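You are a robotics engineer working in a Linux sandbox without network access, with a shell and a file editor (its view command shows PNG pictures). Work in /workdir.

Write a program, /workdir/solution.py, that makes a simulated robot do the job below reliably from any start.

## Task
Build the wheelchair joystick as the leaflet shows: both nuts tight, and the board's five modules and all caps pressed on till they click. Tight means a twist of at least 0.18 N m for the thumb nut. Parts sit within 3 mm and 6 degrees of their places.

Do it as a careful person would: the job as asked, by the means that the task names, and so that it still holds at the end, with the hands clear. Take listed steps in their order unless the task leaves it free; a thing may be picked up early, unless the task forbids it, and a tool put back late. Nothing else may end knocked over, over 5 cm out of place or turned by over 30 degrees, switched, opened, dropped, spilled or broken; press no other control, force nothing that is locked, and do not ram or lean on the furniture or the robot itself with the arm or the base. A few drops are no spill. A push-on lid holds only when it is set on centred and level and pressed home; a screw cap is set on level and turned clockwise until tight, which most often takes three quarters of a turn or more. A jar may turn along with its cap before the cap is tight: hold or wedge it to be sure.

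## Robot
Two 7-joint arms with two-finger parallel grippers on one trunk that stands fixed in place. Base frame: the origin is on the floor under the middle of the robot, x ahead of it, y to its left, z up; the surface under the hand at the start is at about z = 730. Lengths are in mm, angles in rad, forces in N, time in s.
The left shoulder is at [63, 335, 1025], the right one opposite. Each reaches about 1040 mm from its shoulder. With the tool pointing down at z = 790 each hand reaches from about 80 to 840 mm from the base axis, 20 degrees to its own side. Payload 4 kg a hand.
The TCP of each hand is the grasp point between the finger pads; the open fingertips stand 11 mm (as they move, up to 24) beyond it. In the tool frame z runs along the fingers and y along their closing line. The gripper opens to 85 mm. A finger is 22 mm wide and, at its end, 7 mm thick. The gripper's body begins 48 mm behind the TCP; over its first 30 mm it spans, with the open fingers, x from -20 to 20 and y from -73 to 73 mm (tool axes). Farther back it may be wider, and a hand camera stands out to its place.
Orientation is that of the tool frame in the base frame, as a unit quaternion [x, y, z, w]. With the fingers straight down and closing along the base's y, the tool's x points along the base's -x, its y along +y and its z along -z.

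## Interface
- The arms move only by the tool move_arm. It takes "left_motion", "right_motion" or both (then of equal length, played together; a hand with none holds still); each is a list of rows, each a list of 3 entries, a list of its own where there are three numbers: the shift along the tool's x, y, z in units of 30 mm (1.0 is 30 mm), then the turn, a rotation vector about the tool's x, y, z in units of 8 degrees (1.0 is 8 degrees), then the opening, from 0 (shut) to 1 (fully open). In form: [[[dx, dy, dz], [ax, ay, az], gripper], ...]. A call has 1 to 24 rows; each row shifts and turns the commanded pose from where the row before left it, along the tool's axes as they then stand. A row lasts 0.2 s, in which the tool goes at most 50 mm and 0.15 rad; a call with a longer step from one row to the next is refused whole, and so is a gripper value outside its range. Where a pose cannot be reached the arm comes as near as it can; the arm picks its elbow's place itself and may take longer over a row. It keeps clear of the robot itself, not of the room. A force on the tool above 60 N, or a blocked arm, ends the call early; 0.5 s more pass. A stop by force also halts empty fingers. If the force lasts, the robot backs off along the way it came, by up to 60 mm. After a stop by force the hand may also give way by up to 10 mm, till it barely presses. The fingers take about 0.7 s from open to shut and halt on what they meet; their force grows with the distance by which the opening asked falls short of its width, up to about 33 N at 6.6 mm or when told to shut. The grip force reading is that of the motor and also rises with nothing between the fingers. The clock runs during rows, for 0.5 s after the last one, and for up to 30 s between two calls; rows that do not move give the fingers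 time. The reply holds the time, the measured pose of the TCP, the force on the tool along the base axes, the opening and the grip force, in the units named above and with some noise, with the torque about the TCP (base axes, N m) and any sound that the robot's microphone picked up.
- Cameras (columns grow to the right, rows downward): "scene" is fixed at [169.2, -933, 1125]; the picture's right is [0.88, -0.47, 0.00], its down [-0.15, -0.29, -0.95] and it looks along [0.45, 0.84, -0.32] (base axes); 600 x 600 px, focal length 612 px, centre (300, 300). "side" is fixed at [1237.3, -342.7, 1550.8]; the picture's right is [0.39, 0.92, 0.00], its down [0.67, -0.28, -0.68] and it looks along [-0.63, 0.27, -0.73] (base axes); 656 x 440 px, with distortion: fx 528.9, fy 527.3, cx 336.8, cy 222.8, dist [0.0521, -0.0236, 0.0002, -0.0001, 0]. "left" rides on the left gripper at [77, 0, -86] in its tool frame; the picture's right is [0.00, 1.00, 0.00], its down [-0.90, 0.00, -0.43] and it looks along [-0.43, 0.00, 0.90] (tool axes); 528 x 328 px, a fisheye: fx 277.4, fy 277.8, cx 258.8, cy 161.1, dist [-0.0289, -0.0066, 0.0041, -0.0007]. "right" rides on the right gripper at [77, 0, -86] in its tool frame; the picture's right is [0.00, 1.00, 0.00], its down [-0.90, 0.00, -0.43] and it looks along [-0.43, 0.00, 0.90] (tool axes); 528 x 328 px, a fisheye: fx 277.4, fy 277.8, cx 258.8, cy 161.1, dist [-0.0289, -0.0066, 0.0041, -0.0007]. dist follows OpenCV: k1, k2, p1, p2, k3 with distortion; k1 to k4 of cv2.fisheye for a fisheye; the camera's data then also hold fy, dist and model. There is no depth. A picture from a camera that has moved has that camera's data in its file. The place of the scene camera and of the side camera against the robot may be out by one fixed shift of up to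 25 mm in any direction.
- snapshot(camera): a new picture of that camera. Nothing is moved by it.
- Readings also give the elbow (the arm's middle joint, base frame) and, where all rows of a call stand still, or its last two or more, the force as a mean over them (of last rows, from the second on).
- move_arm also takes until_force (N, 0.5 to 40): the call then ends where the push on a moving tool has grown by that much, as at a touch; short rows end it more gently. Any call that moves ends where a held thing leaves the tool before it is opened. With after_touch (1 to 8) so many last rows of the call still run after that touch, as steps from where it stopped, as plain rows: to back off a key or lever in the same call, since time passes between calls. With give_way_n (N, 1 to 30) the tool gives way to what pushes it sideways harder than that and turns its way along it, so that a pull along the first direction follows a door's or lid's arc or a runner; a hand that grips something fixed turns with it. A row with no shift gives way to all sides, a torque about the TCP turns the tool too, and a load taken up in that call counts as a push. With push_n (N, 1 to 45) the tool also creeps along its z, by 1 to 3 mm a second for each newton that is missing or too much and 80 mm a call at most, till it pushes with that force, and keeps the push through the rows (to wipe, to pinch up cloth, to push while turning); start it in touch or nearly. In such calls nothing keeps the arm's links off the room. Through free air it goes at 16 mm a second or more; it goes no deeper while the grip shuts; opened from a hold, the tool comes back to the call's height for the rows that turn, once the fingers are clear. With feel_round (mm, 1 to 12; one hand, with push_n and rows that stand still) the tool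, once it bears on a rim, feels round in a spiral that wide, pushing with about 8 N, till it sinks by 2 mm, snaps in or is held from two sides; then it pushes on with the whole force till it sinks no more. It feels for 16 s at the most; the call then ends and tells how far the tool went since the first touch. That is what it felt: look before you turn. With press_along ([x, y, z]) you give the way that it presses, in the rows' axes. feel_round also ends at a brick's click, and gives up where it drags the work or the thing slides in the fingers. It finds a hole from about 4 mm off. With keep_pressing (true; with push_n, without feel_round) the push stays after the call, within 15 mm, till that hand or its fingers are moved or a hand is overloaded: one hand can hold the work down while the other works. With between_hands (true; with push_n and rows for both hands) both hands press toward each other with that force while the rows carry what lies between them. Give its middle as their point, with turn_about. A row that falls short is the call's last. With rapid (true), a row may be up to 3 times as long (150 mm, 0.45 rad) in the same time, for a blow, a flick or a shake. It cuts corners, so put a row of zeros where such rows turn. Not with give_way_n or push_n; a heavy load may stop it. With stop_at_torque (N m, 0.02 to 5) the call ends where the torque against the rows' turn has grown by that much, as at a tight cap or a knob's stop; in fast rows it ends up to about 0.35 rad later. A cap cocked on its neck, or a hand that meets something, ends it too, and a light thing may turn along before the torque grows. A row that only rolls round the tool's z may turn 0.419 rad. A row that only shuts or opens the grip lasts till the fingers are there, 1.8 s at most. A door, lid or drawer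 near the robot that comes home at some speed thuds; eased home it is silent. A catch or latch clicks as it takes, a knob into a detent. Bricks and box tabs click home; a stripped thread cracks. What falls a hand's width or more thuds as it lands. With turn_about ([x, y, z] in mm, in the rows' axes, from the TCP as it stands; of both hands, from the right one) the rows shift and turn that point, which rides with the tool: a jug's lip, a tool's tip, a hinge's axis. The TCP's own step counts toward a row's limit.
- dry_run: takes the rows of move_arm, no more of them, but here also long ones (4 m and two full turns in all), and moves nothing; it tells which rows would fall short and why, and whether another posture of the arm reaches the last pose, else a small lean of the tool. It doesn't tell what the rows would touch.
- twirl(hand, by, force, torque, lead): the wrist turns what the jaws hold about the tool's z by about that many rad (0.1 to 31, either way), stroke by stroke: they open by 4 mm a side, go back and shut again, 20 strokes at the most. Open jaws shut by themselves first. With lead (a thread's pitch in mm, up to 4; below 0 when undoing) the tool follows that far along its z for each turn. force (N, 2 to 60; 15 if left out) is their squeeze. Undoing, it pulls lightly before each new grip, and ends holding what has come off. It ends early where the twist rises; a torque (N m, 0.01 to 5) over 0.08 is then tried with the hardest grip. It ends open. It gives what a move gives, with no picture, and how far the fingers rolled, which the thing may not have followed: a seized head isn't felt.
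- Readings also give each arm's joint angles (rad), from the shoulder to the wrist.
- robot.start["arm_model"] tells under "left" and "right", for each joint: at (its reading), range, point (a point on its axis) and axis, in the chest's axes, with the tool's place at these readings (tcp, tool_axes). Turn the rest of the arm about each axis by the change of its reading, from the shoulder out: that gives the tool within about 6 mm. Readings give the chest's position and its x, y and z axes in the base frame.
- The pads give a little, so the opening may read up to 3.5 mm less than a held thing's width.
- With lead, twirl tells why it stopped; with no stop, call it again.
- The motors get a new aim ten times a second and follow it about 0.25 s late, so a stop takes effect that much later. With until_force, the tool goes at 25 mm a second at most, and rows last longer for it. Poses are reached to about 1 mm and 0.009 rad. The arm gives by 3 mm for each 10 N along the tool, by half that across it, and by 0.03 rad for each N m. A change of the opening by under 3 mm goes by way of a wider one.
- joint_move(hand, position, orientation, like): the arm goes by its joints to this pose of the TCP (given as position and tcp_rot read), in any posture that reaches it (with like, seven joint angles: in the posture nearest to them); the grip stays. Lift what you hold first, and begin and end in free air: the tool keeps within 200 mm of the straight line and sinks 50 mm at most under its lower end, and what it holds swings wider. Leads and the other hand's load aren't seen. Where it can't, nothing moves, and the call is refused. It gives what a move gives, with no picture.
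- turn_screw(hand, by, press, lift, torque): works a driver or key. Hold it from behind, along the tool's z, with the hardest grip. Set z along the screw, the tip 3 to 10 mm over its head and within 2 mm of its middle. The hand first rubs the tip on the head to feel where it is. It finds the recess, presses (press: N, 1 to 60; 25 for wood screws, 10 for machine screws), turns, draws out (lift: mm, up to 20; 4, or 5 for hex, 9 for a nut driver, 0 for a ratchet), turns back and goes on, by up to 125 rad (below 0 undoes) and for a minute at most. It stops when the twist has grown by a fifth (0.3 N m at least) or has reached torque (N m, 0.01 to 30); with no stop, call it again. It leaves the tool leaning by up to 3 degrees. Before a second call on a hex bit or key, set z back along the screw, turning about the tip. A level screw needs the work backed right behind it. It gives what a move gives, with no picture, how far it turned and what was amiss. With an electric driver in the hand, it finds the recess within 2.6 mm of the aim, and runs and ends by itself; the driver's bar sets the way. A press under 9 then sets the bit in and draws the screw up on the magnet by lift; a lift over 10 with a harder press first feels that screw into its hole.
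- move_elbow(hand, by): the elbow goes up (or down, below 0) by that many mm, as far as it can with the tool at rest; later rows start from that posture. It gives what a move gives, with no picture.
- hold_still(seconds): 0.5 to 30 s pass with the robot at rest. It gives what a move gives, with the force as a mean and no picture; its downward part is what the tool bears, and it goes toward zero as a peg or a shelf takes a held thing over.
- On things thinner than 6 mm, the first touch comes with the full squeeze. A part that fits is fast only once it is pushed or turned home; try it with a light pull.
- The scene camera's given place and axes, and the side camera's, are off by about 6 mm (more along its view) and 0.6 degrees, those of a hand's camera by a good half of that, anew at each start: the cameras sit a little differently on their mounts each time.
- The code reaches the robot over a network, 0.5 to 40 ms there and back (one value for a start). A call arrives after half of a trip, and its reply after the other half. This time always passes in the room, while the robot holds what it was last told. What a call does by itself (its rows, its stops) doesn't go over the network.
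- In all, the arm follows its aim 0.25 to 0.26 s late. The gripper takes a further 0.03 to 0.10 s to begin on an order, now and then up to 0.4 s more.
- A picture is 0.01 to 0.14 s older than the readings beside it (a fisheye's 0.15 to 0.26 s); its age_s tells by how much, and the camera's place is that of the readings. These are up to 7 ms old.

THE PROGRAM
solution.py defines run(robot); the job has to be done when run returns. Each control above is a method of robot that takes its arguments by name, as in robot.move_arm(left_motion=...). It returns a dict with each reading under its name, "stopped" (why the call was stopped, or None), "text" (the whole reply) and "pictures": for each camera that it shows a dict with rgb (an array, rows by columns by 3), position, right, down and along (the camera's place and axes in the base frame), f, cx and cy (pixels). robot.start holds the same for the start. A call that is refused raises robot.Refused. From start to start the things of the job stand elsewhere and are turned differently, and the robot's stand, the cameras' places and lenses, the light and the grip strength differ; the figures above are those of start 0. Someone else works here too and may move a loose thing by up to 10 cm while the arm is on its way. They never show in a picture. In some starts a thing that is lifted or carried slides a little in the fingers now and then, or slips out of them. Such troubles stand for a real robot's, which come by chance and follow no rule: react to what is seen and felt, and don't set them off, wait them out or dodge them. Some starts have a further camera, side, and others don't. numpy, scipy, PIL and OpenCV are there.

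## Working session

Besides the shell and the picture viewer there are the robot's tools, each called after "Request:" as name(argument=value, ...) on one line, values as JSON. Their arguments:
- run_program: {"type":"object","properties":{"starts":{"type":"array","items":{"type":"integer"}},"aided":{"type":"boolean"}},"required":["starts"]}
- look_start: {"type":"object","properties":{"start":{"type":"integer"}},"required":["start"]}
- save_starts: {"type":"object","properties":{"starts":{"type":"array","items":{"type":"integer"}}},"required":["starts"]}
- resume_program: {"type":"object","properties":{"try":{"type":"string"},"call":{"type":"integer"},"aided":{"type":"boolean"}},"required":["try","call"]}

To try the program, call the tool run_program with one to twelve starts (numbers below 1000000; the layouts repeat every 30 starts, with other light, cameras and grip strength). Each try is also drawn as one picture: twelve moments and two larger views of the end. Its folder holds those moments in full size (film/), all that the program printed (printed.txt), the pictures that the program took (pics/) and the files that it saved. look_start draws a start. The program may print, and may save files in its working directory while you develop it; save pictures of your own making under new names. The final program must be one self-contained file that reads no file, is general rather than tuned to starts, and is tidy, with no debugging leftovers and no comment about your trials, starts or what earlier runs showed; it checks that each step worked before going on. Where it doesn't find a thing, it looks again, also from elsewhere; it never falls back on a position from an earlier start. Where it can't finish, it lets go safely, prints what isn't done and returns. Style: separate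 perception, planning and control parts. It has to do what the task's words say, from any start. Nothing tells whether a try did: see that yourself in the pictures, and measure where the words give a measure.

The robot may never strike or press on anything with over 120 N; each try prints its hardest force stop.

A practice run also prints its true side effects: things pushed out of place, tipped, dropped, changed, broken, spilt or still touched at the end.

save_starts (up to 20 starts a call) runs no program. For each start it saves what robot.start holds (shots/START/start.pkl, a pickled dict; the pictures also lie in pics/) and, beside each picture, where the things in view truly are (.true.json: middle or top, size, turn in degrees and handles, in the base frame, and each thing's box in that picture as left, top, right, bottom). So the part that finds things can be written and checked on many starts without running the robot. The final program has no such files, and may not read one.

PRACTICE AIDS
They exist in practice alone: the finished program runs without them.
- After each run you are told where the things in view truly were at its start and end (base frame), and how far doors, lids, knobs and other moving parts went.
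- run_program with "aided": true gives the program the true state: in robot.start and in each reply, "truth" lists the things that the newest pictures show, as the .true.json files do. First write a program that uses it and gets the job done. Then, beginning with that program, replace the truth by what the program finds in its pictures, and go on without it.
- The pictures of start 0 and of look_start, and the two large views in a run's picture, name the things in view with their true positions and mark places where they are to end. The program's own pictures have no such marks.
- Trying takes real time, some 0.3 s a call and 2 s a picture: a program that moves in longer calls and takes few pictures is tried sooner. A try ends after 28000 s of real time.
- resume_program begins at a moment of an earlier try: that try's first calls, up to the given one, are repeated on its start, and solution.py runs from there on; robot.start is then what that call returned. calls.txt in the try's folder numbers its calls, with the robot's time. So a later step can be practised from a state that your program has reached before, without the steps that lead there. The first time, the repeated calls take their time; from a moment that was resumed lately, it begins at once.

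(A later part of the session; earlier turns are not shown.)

View /workdir/tmp/a.png

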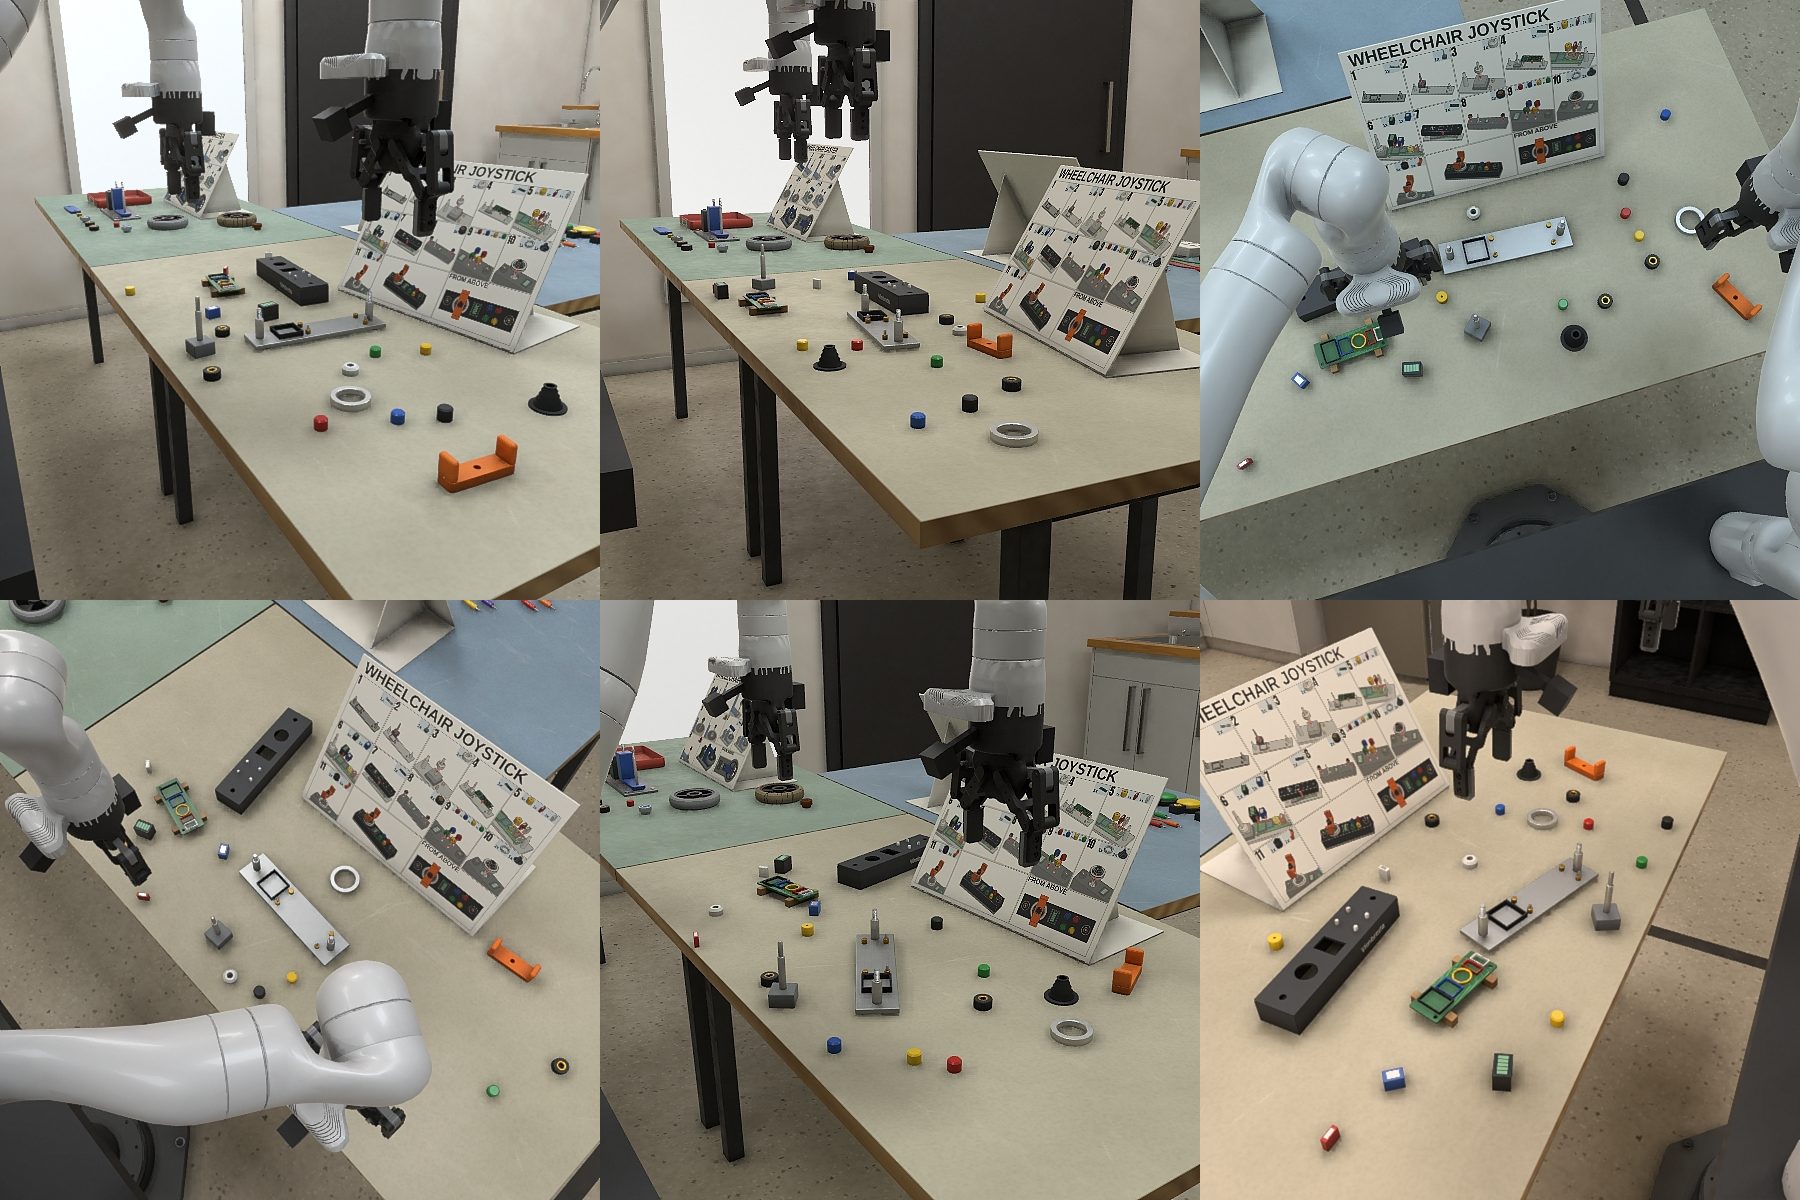

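```bash
cd /workdir; cat > geo.py <<'EOF'
import numpy as np, cv2, json, pickle, glob
def rays(cam, uv):
    uv=np.asarray(uv,float).reshape(-1,1,2)
    K=np.array([[cam['f'],0,cam['cx']],[0,cam.get('fy',cam['f']),cam['cy']],[0,0,1]])
    m=cam.get('model')
    if m=='fisheye': n=cv2.fisheye.undistortPoints(uv,K,np.array(cam['dist'],float))
    elif m: n=cv2.undistortPoints(uv,K,np.array(cam['dist'],float))
    else: n=cv2.undistortPoints(uv,K,None)
    n=n.reshape(-1,2)
    R=np.array([cam['right'],cam['down'],cam['along']])
    d=np.c_[n,np.ones(len(n))]@R
    return d/np.linalg.norm(d,axis=1,keepdims=True)
def onz(cam,uv,z):
    d=rays(cam,uv); p=np.array(cam['position'])
    return p+d*((z-p[2])/d[:,2])[:,None]
def proj(cam,P):
    P=np.asarray(P,float); sh=P.shape[:-1]; P=P.reshape(-1,3)
    R=np.array([cam['right'],cam['down'],cam['along']])
    q=(P-np.array(cam['position']))@R.T
    m=cam.get('model')
    if m=='fisheye':
        r=np.hypot(q[:,0],q[:,1])+1e-12; th=np.arctan2(r,q[:,2]); k=cam['dist']; t2=th*th
        td=th*(1+t2*(k[0]+t2*(k[1]+t2*(k[2]+t2*k[3]))))
        x=q[:,0]*td/r; y=q[:,1]*td/r
    else:
        x=q[:,0]/q[:,2]; y=q[:,1]/q[:,2]
        if m:
            k1,k2,p1,p2,k3=cam['dist']; r2=x*x+y*y; s=1+r2*(k1+r2*(k2+r2*k3))
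            x,y=x*s+2*p1*x*y+p2*(r2+2*x*x), y*s+p1*(r2+2*y*y)+2*p2*x*y
    return np.stack([cam['f']*x+cam['cx'],cam.get('fy',cam['f'])*y+cam['cy']],-1).reshape(*sh,2)
def tri(cams,uvs):
    A=np.zeros((3,3));b=np.zeros(3)
    for c,uv in zip(cams,uvs):
        d=rays(c,uv)[0]; M=np.eye(3)-np.outer(d,d); A+=M; b+=M@np.array(c['position'])
    return np.linalg.solve(A,b)
def start(s): return pickle.load(open(f'/workdir/shots/{s}/start.pkl','rb'))
def truth(s):
    th={}
    for f in glob.glob(f'/workdir/shots/{s}/pics/*.true.json'):
        for t in json.load(open(f))['things']: th[(t['name'],tuple(t['centre']))]=t
    return [th[k] for k in sorted(th)]
EOF
python3 -c "
from geo import *
d=start(0)['pictures']
print(onz(d['scene'],[[340,290],[515,352],[579,326]],730))
print(onz(d['side'],[[268,418],[553,383]],730))
print(tri([d['scene'],d['side']],[[588,173],[274,440]]))
import collections
for s in range(30):
    T=truth(s)
    print(s,len(T),[ (t['name'][-5:],t['centre'][:2],t['yaw']) for t in T if t['name'] in('joystick base','joystick cover','circuit board')])
import numpy as np
by=collections.defaultdict(list)
for s in range(30):
    for t in truth(s): by[t['name']].append(t['centre']+[t['yaw'],t['tilt']]+t['size'])
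for k,v in by.items():
    v=np.array(v); print(k,len(v),v.min(0),v.max(0))
"
```

```text
[[ 817.96774174  106.36039698  730.        ]
 [ 895.78425297 -300.3752099   730.        ]
 [1083.50271623 -270.66480076  730.        ]]
[[ 873.9357236  -306.42995839  730.        ]
 [ 998.75971187  143.42341216  730.        ]]
[1011.44837854 -310.69452193 1003.27243867]
0 16 [('board', [597.0, 217.0], -97.0), (' base', [645.0, -92.0], -4.0), ('cover', [725.0, 162.0], -94.0)]
1 16 [('board', [477.0, 206.0], -90.0), (' base', [614.0, -35.0], -97.0), ('cover', [720.0, 170.0], -92.0)]
2 16 [('board', [547.0, 190.0], -86.0), (' base', [650.0, -119.0], -93.0), ('cover', [656.0, 146.0], -84.0)]
3 16 [('board', [635.0, 256.0], -103.0), (' base', [654.0, -46.0], -92.0), ('cover', [824.0, 221.0], -168.0)]
4 16 [('board', [609.0, 274.0], -77.0), (' base', [583.0, -76.0], 59.0), ('cover', [841.0, 285.0], 15.0)]
5 16 [('board', [523.0, 250.0], -102.0), (' base', [503.0, 45.0], -109.0), ('cover', [694.0, 273.0], -89.0)]
6 16 [('board', [516.0, 81.0], -82.0), (' base', [515.0, -170.0], -82.0), ('cover', [657.0, 137.0], -87.0)]
7 16 [('board', [564.0, 249.0], -62.0), (' base', [618.0, -103.0], -79.0), ('cover', [690.0, 186.0], 92.0)]
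8 16 [('board', [454.0, 266.0], -86.0), (' base', [506.0, -24.0], -90.0), ('cover', [628.0, 188.0], 71.0)]
9 16 [('board', [392.0, 374.0], -68.0), (' base', [450.0, 65.0], 124.0), ('cover', [743.0, 373.0], -176.0)]
10 16 [('board', [629.0, 291.0], -102.0), (' base', [583.0, 61.0], 95.0), ('cover', [733.0, 360.0], -93.0)]
11 16 [('board', [465.0, 308.0], -92.0), (' base', [443.0, 77.0], 10.0), ('cover', [621.0, 374.0], -118.0)]
12 16 [('board', [479.0, 201.0], -99.0), (' base', [543.0, -17.0], 113.0), ('cover', [746.0, 277.0], -11.0)]
13 16 [('board', [400.0, 359.0], -60.0), (' base', [492.0, 12.0], -82.0), ('cover', [616.0, 361.0], -81.0)]
14 16 [('board', [457.0, 293.0], -81.0), (' base', [459.0, 4.0], -90.0), ('cover', [585.0, 152.0], -110.0)]
15 16 [('board', [518.0, 168.0], -78.0), (' base', [562.0, -78.0], 10.0), ('cover', [630.0, 156.0], -100.0)]
16 16 [('board', [429.0, 311.0], -91.0), (' base', [422.0, -101.0], 172.0), ('cover', [561.0, 300.0], 78.0)]
17 16 [('board', [637.0, 153.0], -98.0), (' base', [678.0, -178.0], 9.0), ('cover', [751.0, 149.0], -97.0)]
18 16 [('board', [582.0, 189.0], -111.0), (' base', [743.0, 30.0], 57.0), ('cover', [809.0, 305.0], 70.0)]
19 16 [('board', [340.0, 304.0], -81.0), (' base', [466.0, 79.0], 6.0), ('cover', [562.0, 264.0], -87.0)]
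20 16 [('board', [347.0, 115.0], -105.0), (' base', [414.0, -137.0], 26.0), ('cover', [570.0, 170.0], -92.0)]
21 16 [('board', [603.0, 359.0], -78.0), (' base', [613.0, 98.0], -85.0), ('cover', [715.0, 347.0], -84.0)]
22 16 [('board', [510.0, 240.0], -103.0), (' base', [634.0, -74.0], -91.0), ('cover', [772.0, 139.0], -88.0)]
23 16 [('board', [544.0, 338.0], -78.0), (' base', [564.0, 22.0], -88.0), ('cover', [677.0, 189.0], -84.0)]
24 16 [('board', [602.0, 321.0], -115.0), (' base', [504.0, 110.0], 43.0), ('cover', [726.0, 290.0], -78.0)]
25 16 [('board', [500.0, 229.0], -118.0), (' base', [574.0, 18.0], -90.0), ('cover', [703.0, 192.0], -79.0)]
26 16 [('board', [425.0, 224.0], -118.0), (' base', [513.0, 29.0], -7.0), ('cover', [609.0, 268.0], -90.0)]
27 16 [('board', [623.0, 355.0], -70.0), (' base', [604.0, 98.0], 4.0), ('cover', [841.0, 393.0], -15.0)]
28 16 [('board', [494.0, 210.0], -108.0), (' base', [515.0, -60.0], -90.0), ('cover', [638.0, 117.0], -88.0)]
29 16 [('board', [515.0, 252.0], -77.0), (' base', [518.0, -36.0], 100.0), ('cover', [666.0, 228.0], -79.0)]
buzzer 30 [ 249.  -15.  738. -175.    0.   20.   20.   16.] [878. 522. 738. 180.   0.  20.  20.  16.]
centring cone 30 [ 275. -250.  736. -177.    0.   25.   24.   13.] [765. 372. 736. 166.   0.  25.  24.  13.]
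circuit board 30 [ 340.   81.  748. -118.    0.  122.   46.    8.] [637. 374. 748. -60.   0. 122.  46.   8.]
display 30 [ 349.   13.  744. -180.    0.   22.   32.   28.] [753. 521. 744. 180.   0.  22.  32.  28.]
gaiter ring 30 [ 389. -530.  735. -170.    0.   54.   54.   11.] [844.  27. 735. 172.   0.  54.  54.  11.]
goalpost handle 30 [ 311. -541.  748. -178.    0.   26.   86.   36.] [ 875. -174.  748.  179.    0.   26.   86.   36.]
handle cap 30 [ 266. -541.  739. -166.    0.   20.   20.   18.] [773.   8. 739. 163.   0.  20.  20.  18.]
joystick base 30 [ 414. -178.  760. -109.    0.  240.   60.   61.] [743. 110. 760. 172.   0. 240.  60.  61.]
joystick cover 30 [ 561.  117.  752. -176.    0.  240.   60.   45.] [841. 393. 752.  92.   0. 240.  60.  45.]
plug-in fuse 30 [ 278. -172.  739. -166.    0.    8.   21.   19.] [683. 520. 739. 177.   0.   8.  21.  19.]
radio module 30 [ 262.   45.  740. -169.    0.    8.   18.   21.] [904. 465. 740. 170.   0.   8.  18.  21.]
relay 30 [ 261.   53.  739. -178.    0.   16.   24.   19.] [813. 441. 739. 159.   0.  16.  24.  19.]
stick gaiter 30 [ 341. -595.  745. -173.    0.   48.   48.   31.] [779.  74. 745. 173.   0.  48.  48.  31.]
stick unit 30 [ 312. -226.  777. -180.    0.   36.   36.   94.] [756. 503. 777. 177.   0.  36.  36.  94.]
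thumb nut 60 [ 262. -628.  737. -177.    0.   26.   26.   14.] [810. 168. 737. 161.   0.  26.  26.  14.]
```

```bash
cd /workdir; cat > exlib.py <<'EOF'
import numpy as np, cv2, pickle, time, math
from scipy.spatial.transform import Rotation as Rot
def down(yaw):
    """tool pointing down; yaw 0: tool x along base -x, closing along y"""
    c,s=math.cos(yaw),math.sin(yaw)
    return np.array([[c,-s,0],[s,c,0],[0,0,1]])@np.diag([-1.,1,-1])
class Arm:
    def __init__(s,robot,hand,st):
        s.r=robot; s.h=hand; s.st=st; s.g=1.0
    @property
    def p(s): return np.array(s.st['last'][s.h+'_position'],float)
    @property
    def R(s): return Rot.from_quat(s.st['last'][s.h+'_tcp_rot']).as_matrix()
    def rows(s,p,R,g=None,step=45,turn=0.14):
        if g is not None: s.g=g
        p0,R0=s.p,s.R
        if R is None: R=R0
        rv=Rot.from_matrix(R0.T@R).as_rotvec()
        n=max(1,int(math.ceil(max(np.linalg.norm(p-p0)/step,np.linalg.norm(rv)/turn))))
        out=[];Rk=R0
        for k in range(n):
            out.append([list(Rk.T@(p-p0)/n/30),list(np.degrees(rv/n)/8),s.g])
            Rk=Rk@Rot.from_rotvec(rv/n).as_matrix()
        return out
    def run(s,rows,**kw):
        for i in range(0,len(rows),24):
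            r=s.r.move_arm(**{s.h+'_motion':[[[float(x) for x in a],[float(x) for x in b],float(c)] for a,b,c in rows[i:i+24]]},**kw)
            s.st['last']=r
            if r['stopped']: print('STOP',r['stopped']); break
        return r
    def go(s,p,R=None,g=None,step=45,**kw):
        return s.run(s.rows(np.array(p,float),R,g,step),**kw)
    def snap(s):
        r=s.r.snapshot(camera=s.h); return r['pictures'][s.h]
CAM_P=np.array([77,0,-86.]); CAM_ALONG=np.array([-0.4286,0,0.9035]); CAM_R=np.array([[0,1,0],[-0.9035,0,-0.4286],CAM_ALONG]).T
def cam_pose(target,along,downv,dist):
    along=np.array(along,float);along/=np.linalg.norm(along)
    d=np.array(downv,float);d-=along*(d@along);d/=np.linalg.norm(d)
    Rc=np.c_[np.cross(d,along),d,along]
    R=Rc@CAM_R.T
    R=Rot.from_matrix(R).as_matrix()
    return np.array(target)-along*dist-R@CAM_P,R
EOF
cat exlib.py > solution.py; cat >> solution.py <<'EOF'
def run(robot):
    import os
    print(os.getcwd(), os.listdir('.'))
    st={'last':robot.start}
    L=Arm(robot,'left',st);Rr=Arm(robot,'right',st)
    t0=time.time()
    r=L.go([450,330,1000]); print(r['text'],list(r),list(r['pictures']),time.time()-t0)
    b0=np.array([818,106,730.]);b1=np.array([890,-303,730.]);u=(b1-b0)/np.linalg.norm(b1-b0)
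    up=np.array([1011,-310,1003])-b1; up-=u*(up@u); H=np.linalg.norm(up); up/=H
    n=np.cross(up,u)
    if n[0]<0:n=-n
    print(n,up,H)
    pics=[]
    # camera above the fingers: picture down = leaflet down
    p,R=cam_pose(b0+u*208+up*150,n,-up,330)
    print(p,R)
    R1=down(np.pi*0.99)
    print(robot.dry_run(right_motion=Rr.rows(p,R,step=500,turn=1))['text'])
    p2,R2=cam_pose(b0+u*208+up*150,n,up,330)
    print(p2,R2)
    print(robot.dry_run(right_motion=Rr.rows(p2,R2,step=500,turn=1))['text'])
    Rr.go([550,-200,1050])
    try:
        r=robot.joint_move(hand='right',position=list(map(float,p)),orientation=list(map(float,Rot.from_matrix(R).as_quat()))); st['last']=r; print(r['text'])
    except Exception as e: print(e); return
    pics.append(Rr.snap())
    for j,v in enumerate([225,140,70]):
        for i,a in enumerate([50,128,208,288,366][::(1 if j%2==0 else -1)]):
            al=n if v>100 else n-0.35*up
            p,R=cam_pose(b0+u*a+up*v,al,-up,150)
            r=Rr.go(p,R); print(p.round(),Rr.p,time.time()-t0)
            pics.append(Rr.snap())
    pickle.dump(pics,open('leaf.pkl','wb'))
EOF
```

```text
(no output)
```

Request:
run_program(starts=[0], aided=true)

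```text
start 0: the program ran to its end; ended at 30 s after 36 calls; force stops 0; side effects: none; picture: runs/003_start0/film.png
truly, at the start (base frame, mm): joystick base middle [645.0, -92.0, 760.0], turned -4.0 degrees; stick unit middle [445.0, -74.0, 777.0], turned 95.0 degrees; centring cone middle [611.0, -250.0, 736.0], turned -3.0 degrees; stick gaiter middle [779.0, -460.0, 745.0], turned 114.0 degrees; gaiter ring middle [563.0, -326.0, 735.0], turned 33.0 degrees; goalpost handle middle [590.0, -530.0, 748.0], turned 86.0 degrees; circuit board middle [597.0, 217.0, 748.0], turned -97.0 degrees; joystick cover middle [725.0, 162.0, 752.0], turned -94.0 degrees; handle cap middle [641.0, -420.0, 739.0], turned -87.0 degrees; plug-in fuse middle [643.0, 317.0, 739.0], turned 146.0 degrees; radio module middle [782.0, 385.0, 740.0], turned -128.0 degrees; buzzer middle [420.0, 280.0, 738.0], turned 16.0 degrees; relay middle [519.0, 70.0, 739.0], turned -83.0 degrees; display middle [604.0, 13.0, 744.0], turned 96.0 degrees; thumb nut middle [503.0, -21.0, 737.0], turned -95.0 degrees; thumb nut middle [429.0, -169.0, 737.0], turned -159.0 degrees
truly, at the end (base frame, mm): joystick base middle [647.0, -49.0, 760.0], turned 20.0 degrees; stick unit middle [445.0, -74.0, 777.0], turned 95.0 degrees; centring cone middle [611.0, -250.0, 736.0], turned -3.0 degrees; stick gaiter middle [779.0, -460.0, 745.0], turned 114.0 degrees; gaiter ring middle [563.0, -326.0, 735.0], turned 33.0 degrees; goalpost handle middle [590.0, -530.0, 748.0], turned 86.0 degrees; circuit board middle [597.0, 217.0, 748.0], turned -97.0 degrees; joystick cover middle [725.0, 162.0, 752.0], turned -94.0 degrees; handle cap middle [641.0, -420.0, 739.0],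 turned -87.0 degrees; plug-in fuse middle [643.0, 317.0, 739.0], turned 146.0 degrees; radio module middle [782.0, 385.0, 740.0], turned -128.0 degrees; buzzer middle [420.0, 280.0, 738.0], turned 16.0 degrees; relay middle [519.0, 70.0, 739.0], turned -83.0 degrees; display middle [604.0, 13.0, 744.0], turned 96.0 degrees; thumb nut middle [503.0, -21.0, 737.0], turned -95.0 degrees; thumb nut middle [429.0, -169.0, 737.0], turned -159.0 degrees
st_torque', 'left_gripper_width', 'left_grip_force', 'left_joint angles', 'left_elbow', 'right_position', 'right_tcp_rot', 'right_wrist_force', 'right_wrist_torque', 'right_gripper_width', 'right_grip_force', 'right_joint angles', 'right_elbow', "left joints allow a turn about the tool's z of", 'chest position', 'chest axes', 'truth', 'pictures'] [] 1.5945382118225098
[ 0.90407787  0.15915307 -0.39662766] [0.39062121 0.06876461 0.91797957] 297.3922377963131
[ 701.61579984 -125.68651846  924.64947007] [[-3.45613382e-02  1.73373218e-01  9.84249583e-01]
 [-6.08414755e-03 -9.84856196e-01  1.73266430e-01]
 [ 9.99384059e-01 -6.93889390e-17  3.50927763e-02]]
every row is in reach
[ 727.17003069 -121.18797416  984.70320369] [[-7.40410258e-01 -1.73373218e-01  6.49410793e-01]
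 [-1.30341170e-01  9.84856196e-01  1.14321704e-01]
 [-6.59396565e-01  2.77555756e-17 -7.51795298e-01]]
every row is in reach
t: 13.7
left_position: [447.5, 328.2, 1003.6]
left_tcp_rot: [0.0, 1.0, 0.0, 0.0]
left_wrist_force: [0.8, 0.1, -0.5]
left_wrist_torque: [-0.01, -0.01, -0.02]
left_gripper_width: 85.1
left_grip_force: 0.0
left_joint angles: [-0.223, 0.25, -0.283, 1.724, 0.075, 1.178, 3.063]
left_elbow: [157.1, 357.7, 1432.5]
right_position: [702.0, -125.7, 924.3]
right_tcp_rot: [0.692, 0.058, 0.717, -0.062]
right_wrist_force: [-0.5, -0.2, -0.4]
right_wrist_torque: [-0.01, 0.01, 0.01]
right_gripper_width: 85.2
right_grip_force: 0.1
right_joint angles: [0.726, 1.112, 0.415, 2.082, -0.353, -1.489, -0.354]
right_elbow: [347.6, -79.9, 1211.4]
chest position: [-0.0, -0.0, 1024.8]
chest axes: [[1.0, 0.0, 0.0], [0.0, 1.0, 0.0], [0.0, 0.0, 1.0]]
[866.  64. 922.] [865.8  62.7 923.2] 11.2697274684906
[880. -13. 922.] [881.4 -12.  921.7] 14.01832389831543
[894. -92. 922.] [890.7 -92.  924.1] 16.18135952949524
[ 908. -171.  922.] [ 907.5 -171.7  922.8] 18.48715114593506
[ 921. -247.  922.] [ 921.1 -245.2  920.4] 21.35421895980835
[ 888. -253.  844.] [ 890.4 -249.5  843.9] 24.204113721847534
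[ 874. -177.  844.] [ 874.2 -181.1  843.3] 27.164812088012695
[860. -98. 844.] [858.6 -96.2 841.4] 29.58220934867859
[847. -19. 844.] [846.9 -18.7 846.2] 32.13571381568909
[833.  58. 844.] [833.8  56.2 845.4] 34.863139152526855
[804.  53. 797.] [803.2  53.  796.4] 37.47746801376343
[817. -24. 797.] [816.3 -22.4 799.8] 39.73839092254639
[ 831. -103.  797.] [ 831.7 -101.3  794.5] 42.055965423583984
[ 845. -182.  797.] [ 844.3 -182.9  795.2] 44.53913974761963
[ 859. -258.  797.] [ 858.8 -258.9  798.8] 47.30741024017334
```

```bash
cd /workdir; ls -R runs/003_start0 | head -80; head -30 runs/003_start0/printed.txt; cat runs/003_start0/calls.txt | cut -c1-200
```

```text
runs/003_start0:
calls.txt
film
film.png
leaf.pkl
pics
printed.txt
solution.py

runs/003_start0/film:
00_0s.png
01_0s.png
02_14s.png
03_14s.png
04_19s.png
05_19s.png
06_24s.png
07_24s.png
08_29s.png
09_29s.png
10_30s.png
11_30s.png

runs/003_start0/pics:
000_left.json
000_left.png
000_right.json
000_right.png
000_scene.json
000_scene.png
000_side.json
000_side.png
007_right.json
007_right.png
009_right.json
009_right.png
011_right.json
011_right.png
013_right.json
013_right.png
016_right.json
016_right.png
018_right.json
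018_right.png
020_right.json
020_right.png
022_right.json
022_right.png
024_right.json
024_right.png
027_right.json
027_right.png
029_right.json
029_right.png
031_right.json
031_right.png
033_right.json
033_right.png
035_right.json
035_right.png
038_right.json
038_right.png
040_right.json
040_right.png
/workdir/runs/003_start0 ['.link', 'solution.py', 'printed.txt', 'pics']
t: 2.5
left_position: [447.5, 328.4, 1003.6]
left_tcp_rot: [0.0, 1.0, -0.001, 0.0]
left_wrist_force: [-0.1, 0.0, -0.5]
left_wrist_torque: [0.06, 0.05, 0.02]
left_gripper_width: 85.1
left_grip_force: 0.1
left_joint angles: [-0.225, 0.25, -0.283, 1.724, 0.073, 1.178, 3.065]
left_elbow: [157.1, 357.7, 1432.5]
right_position: [563.7, -405.7, 989.2]
right_tcp_rot: [0.0, 1.0, 0.0, 0.0]
right_wrist_force: [1.2, 0.6, -0.9]
right_wrist_torque: [0.03, 0.01, 0.0]
right_gripper_width: 85.2
right_grip_force: 0.1
right_joint angles: [0.438, 0.7, 1.114, 1.374, -0.623, 1.442, -2.489]
right_elbow: [312.3, -221.4, 1342.9]
left joints allow a turn about the tool's z of: [0.0, -6.283]
chest position: [-0.0, -0.0, 1024.8]
chest axes: [[1.0, 0.0001, 0.0], [-0.0001, 1.0, 0.0], [0.0, 0.0, 1.0]] ['stopped', 'text', 't', 'left_position', 'left_tcp_rot', 'left_wrist_force', 'left_wrist_torque', 'left_gripper_width', 'left_grip_force', 'left_joint angles', 'left_elbow', 'right_position', 'right_tcp_rot', 'right_wrist_force', 'right_wrist_torque', 'right_gripper_width', 'right_grip_force', 'right_joint angles', 'right_elbow', "left joints allow a turn about the tool's z of", 'chest position', 'chest axes', 'truth', 'pictures'] [] 1.5945382118225098
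[ 0.90407787  0.15915307 -0.39662766] [0.39062121 0.06876461 0.91797957] 297.3922377963131
[ 701.61579984 -125.68651846  924.64947007] [[-3.45613382e-02  1.73373218e-01  9.84249583e-01]
 [-6.08414755e-03 -9.84856196e-01  1.73266430e-01]
 [ 9.99384059e-01 -6.93889390e-17  3.50927763e-02]]
every row is in reach
[ 727.17003069 -121.18797416  984.70320369] [[-7.40410258e-01 -1.73373218e-01  6.49410793e-01]
 [-1.30341170e-01  9.84856196e-01  1.14321704e-01]
 [-6.59396565e-01  2.77555756e-17 -7.51795298e-01]]
every row is in reach
1 2.5 s move_arm
2 2.5 s dry_run
3 2.5 s dry_run
4 4.1 s move_arm
5 13.7 s joint_move
6 13.7 s snapshot
7 15.6 s move_arm
8 15.7 s snapshot
9 16.7 s move_arm
10 16.8 s snapshot
11 17.7 s move_arm
12 17.7 s snapshot
13 18.8 s move_arm
14 18.9 s snapshot
15 19.9 s move_arm
16 20.0 s snapshot
17 20.9 s move_arm
18 20.9 s snapshot
19 22.0 s move_arm
20 22.1 s snapshot
21 23.0 s move_arm
22 23.0 s snapshot
23 24.0 s move_arm
24 24.0 s snapshot
25 24.9 s move_arm
26 25.0 s snapshot
27 26.3 s move_arm
28 26.3 s snapshot
29 27.2 s move_arm
30 27.2 s snapshot
31 28.4 s move_arm
32 28.4 s snapshot
33 29.3 s move_arm
34 29.3 s snapshot
35 30.3 s move_arm
36 30.3 s snapshot
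```

View /workdir/runs/003_start0/film.png

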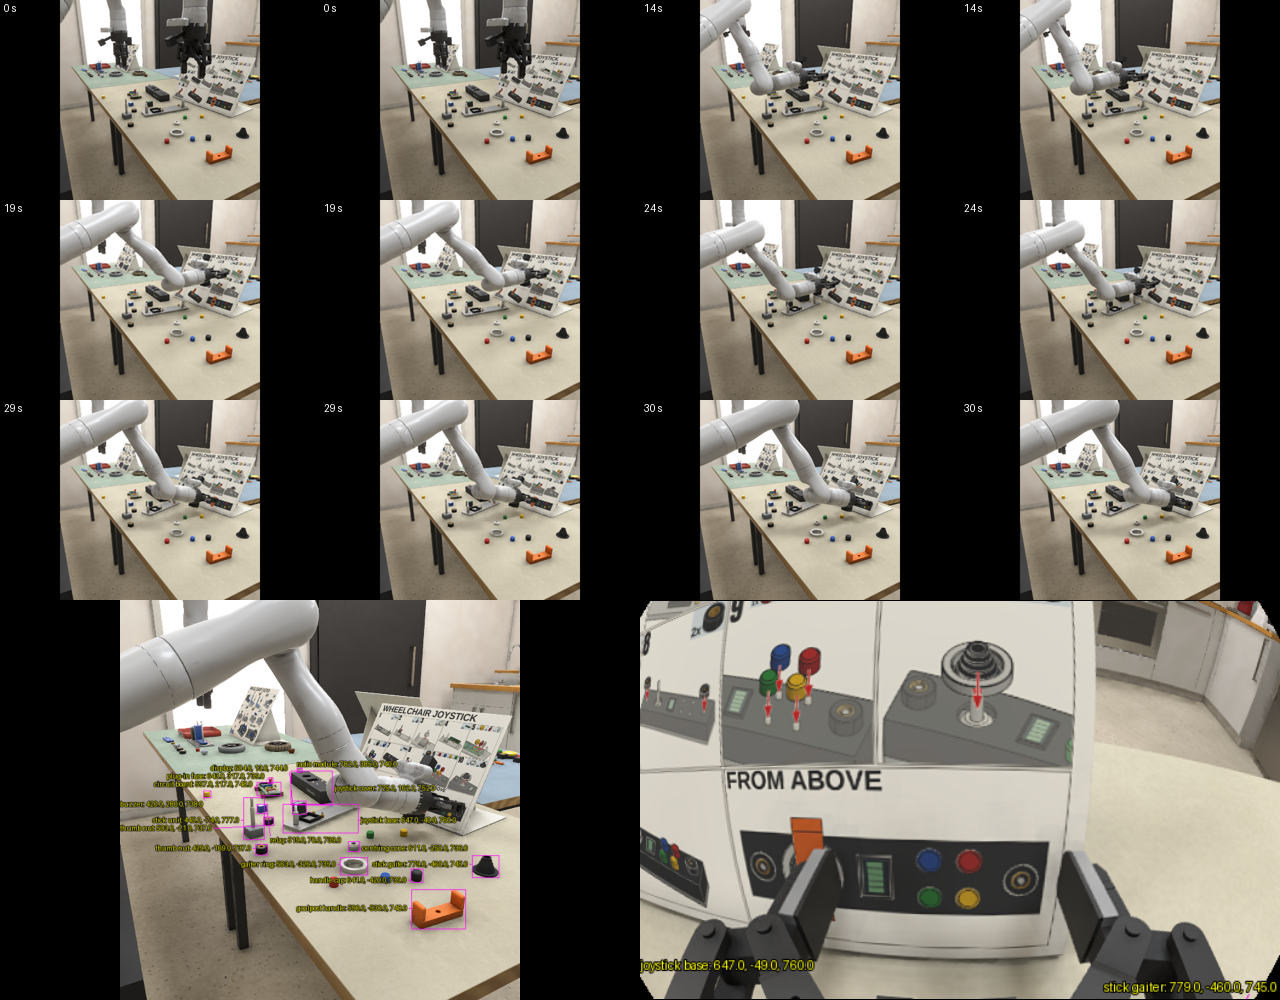

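```bash
cd /workdir; python3 -c "
from geo import *
pics=pickle.load(open('runs/003_start0/leaf.pkl','rb'))
ims=[cv2.cvtColor(p['rgb'],cv2.COLOR_RGB2BGR) for p in pics]
cv2.imwrite('tmp/a.png',cv2.resize(ims[0],None,fx=3,fy=3,interpolation=cv2.INTER_CUBIC))
def big(i): return cv2.resize(ims[i][:250,110:420],None,fx=2.4,fy=2.4,interpolation=cv2.INTER_CUBIC)
cv2.imwrite('tmp/b.png',np.vstack([np.hstack([big(1),big(2),big(3)]),np.hstack([big(4),big(5),big(6)])]))
cv2.imwrite('tmp/c.png',np.vstack([np.hstack([big(10),big(9),big(8)]),np.hstack([big(7),big(11),big(12)])]))
"
```

```text
(no output)
```

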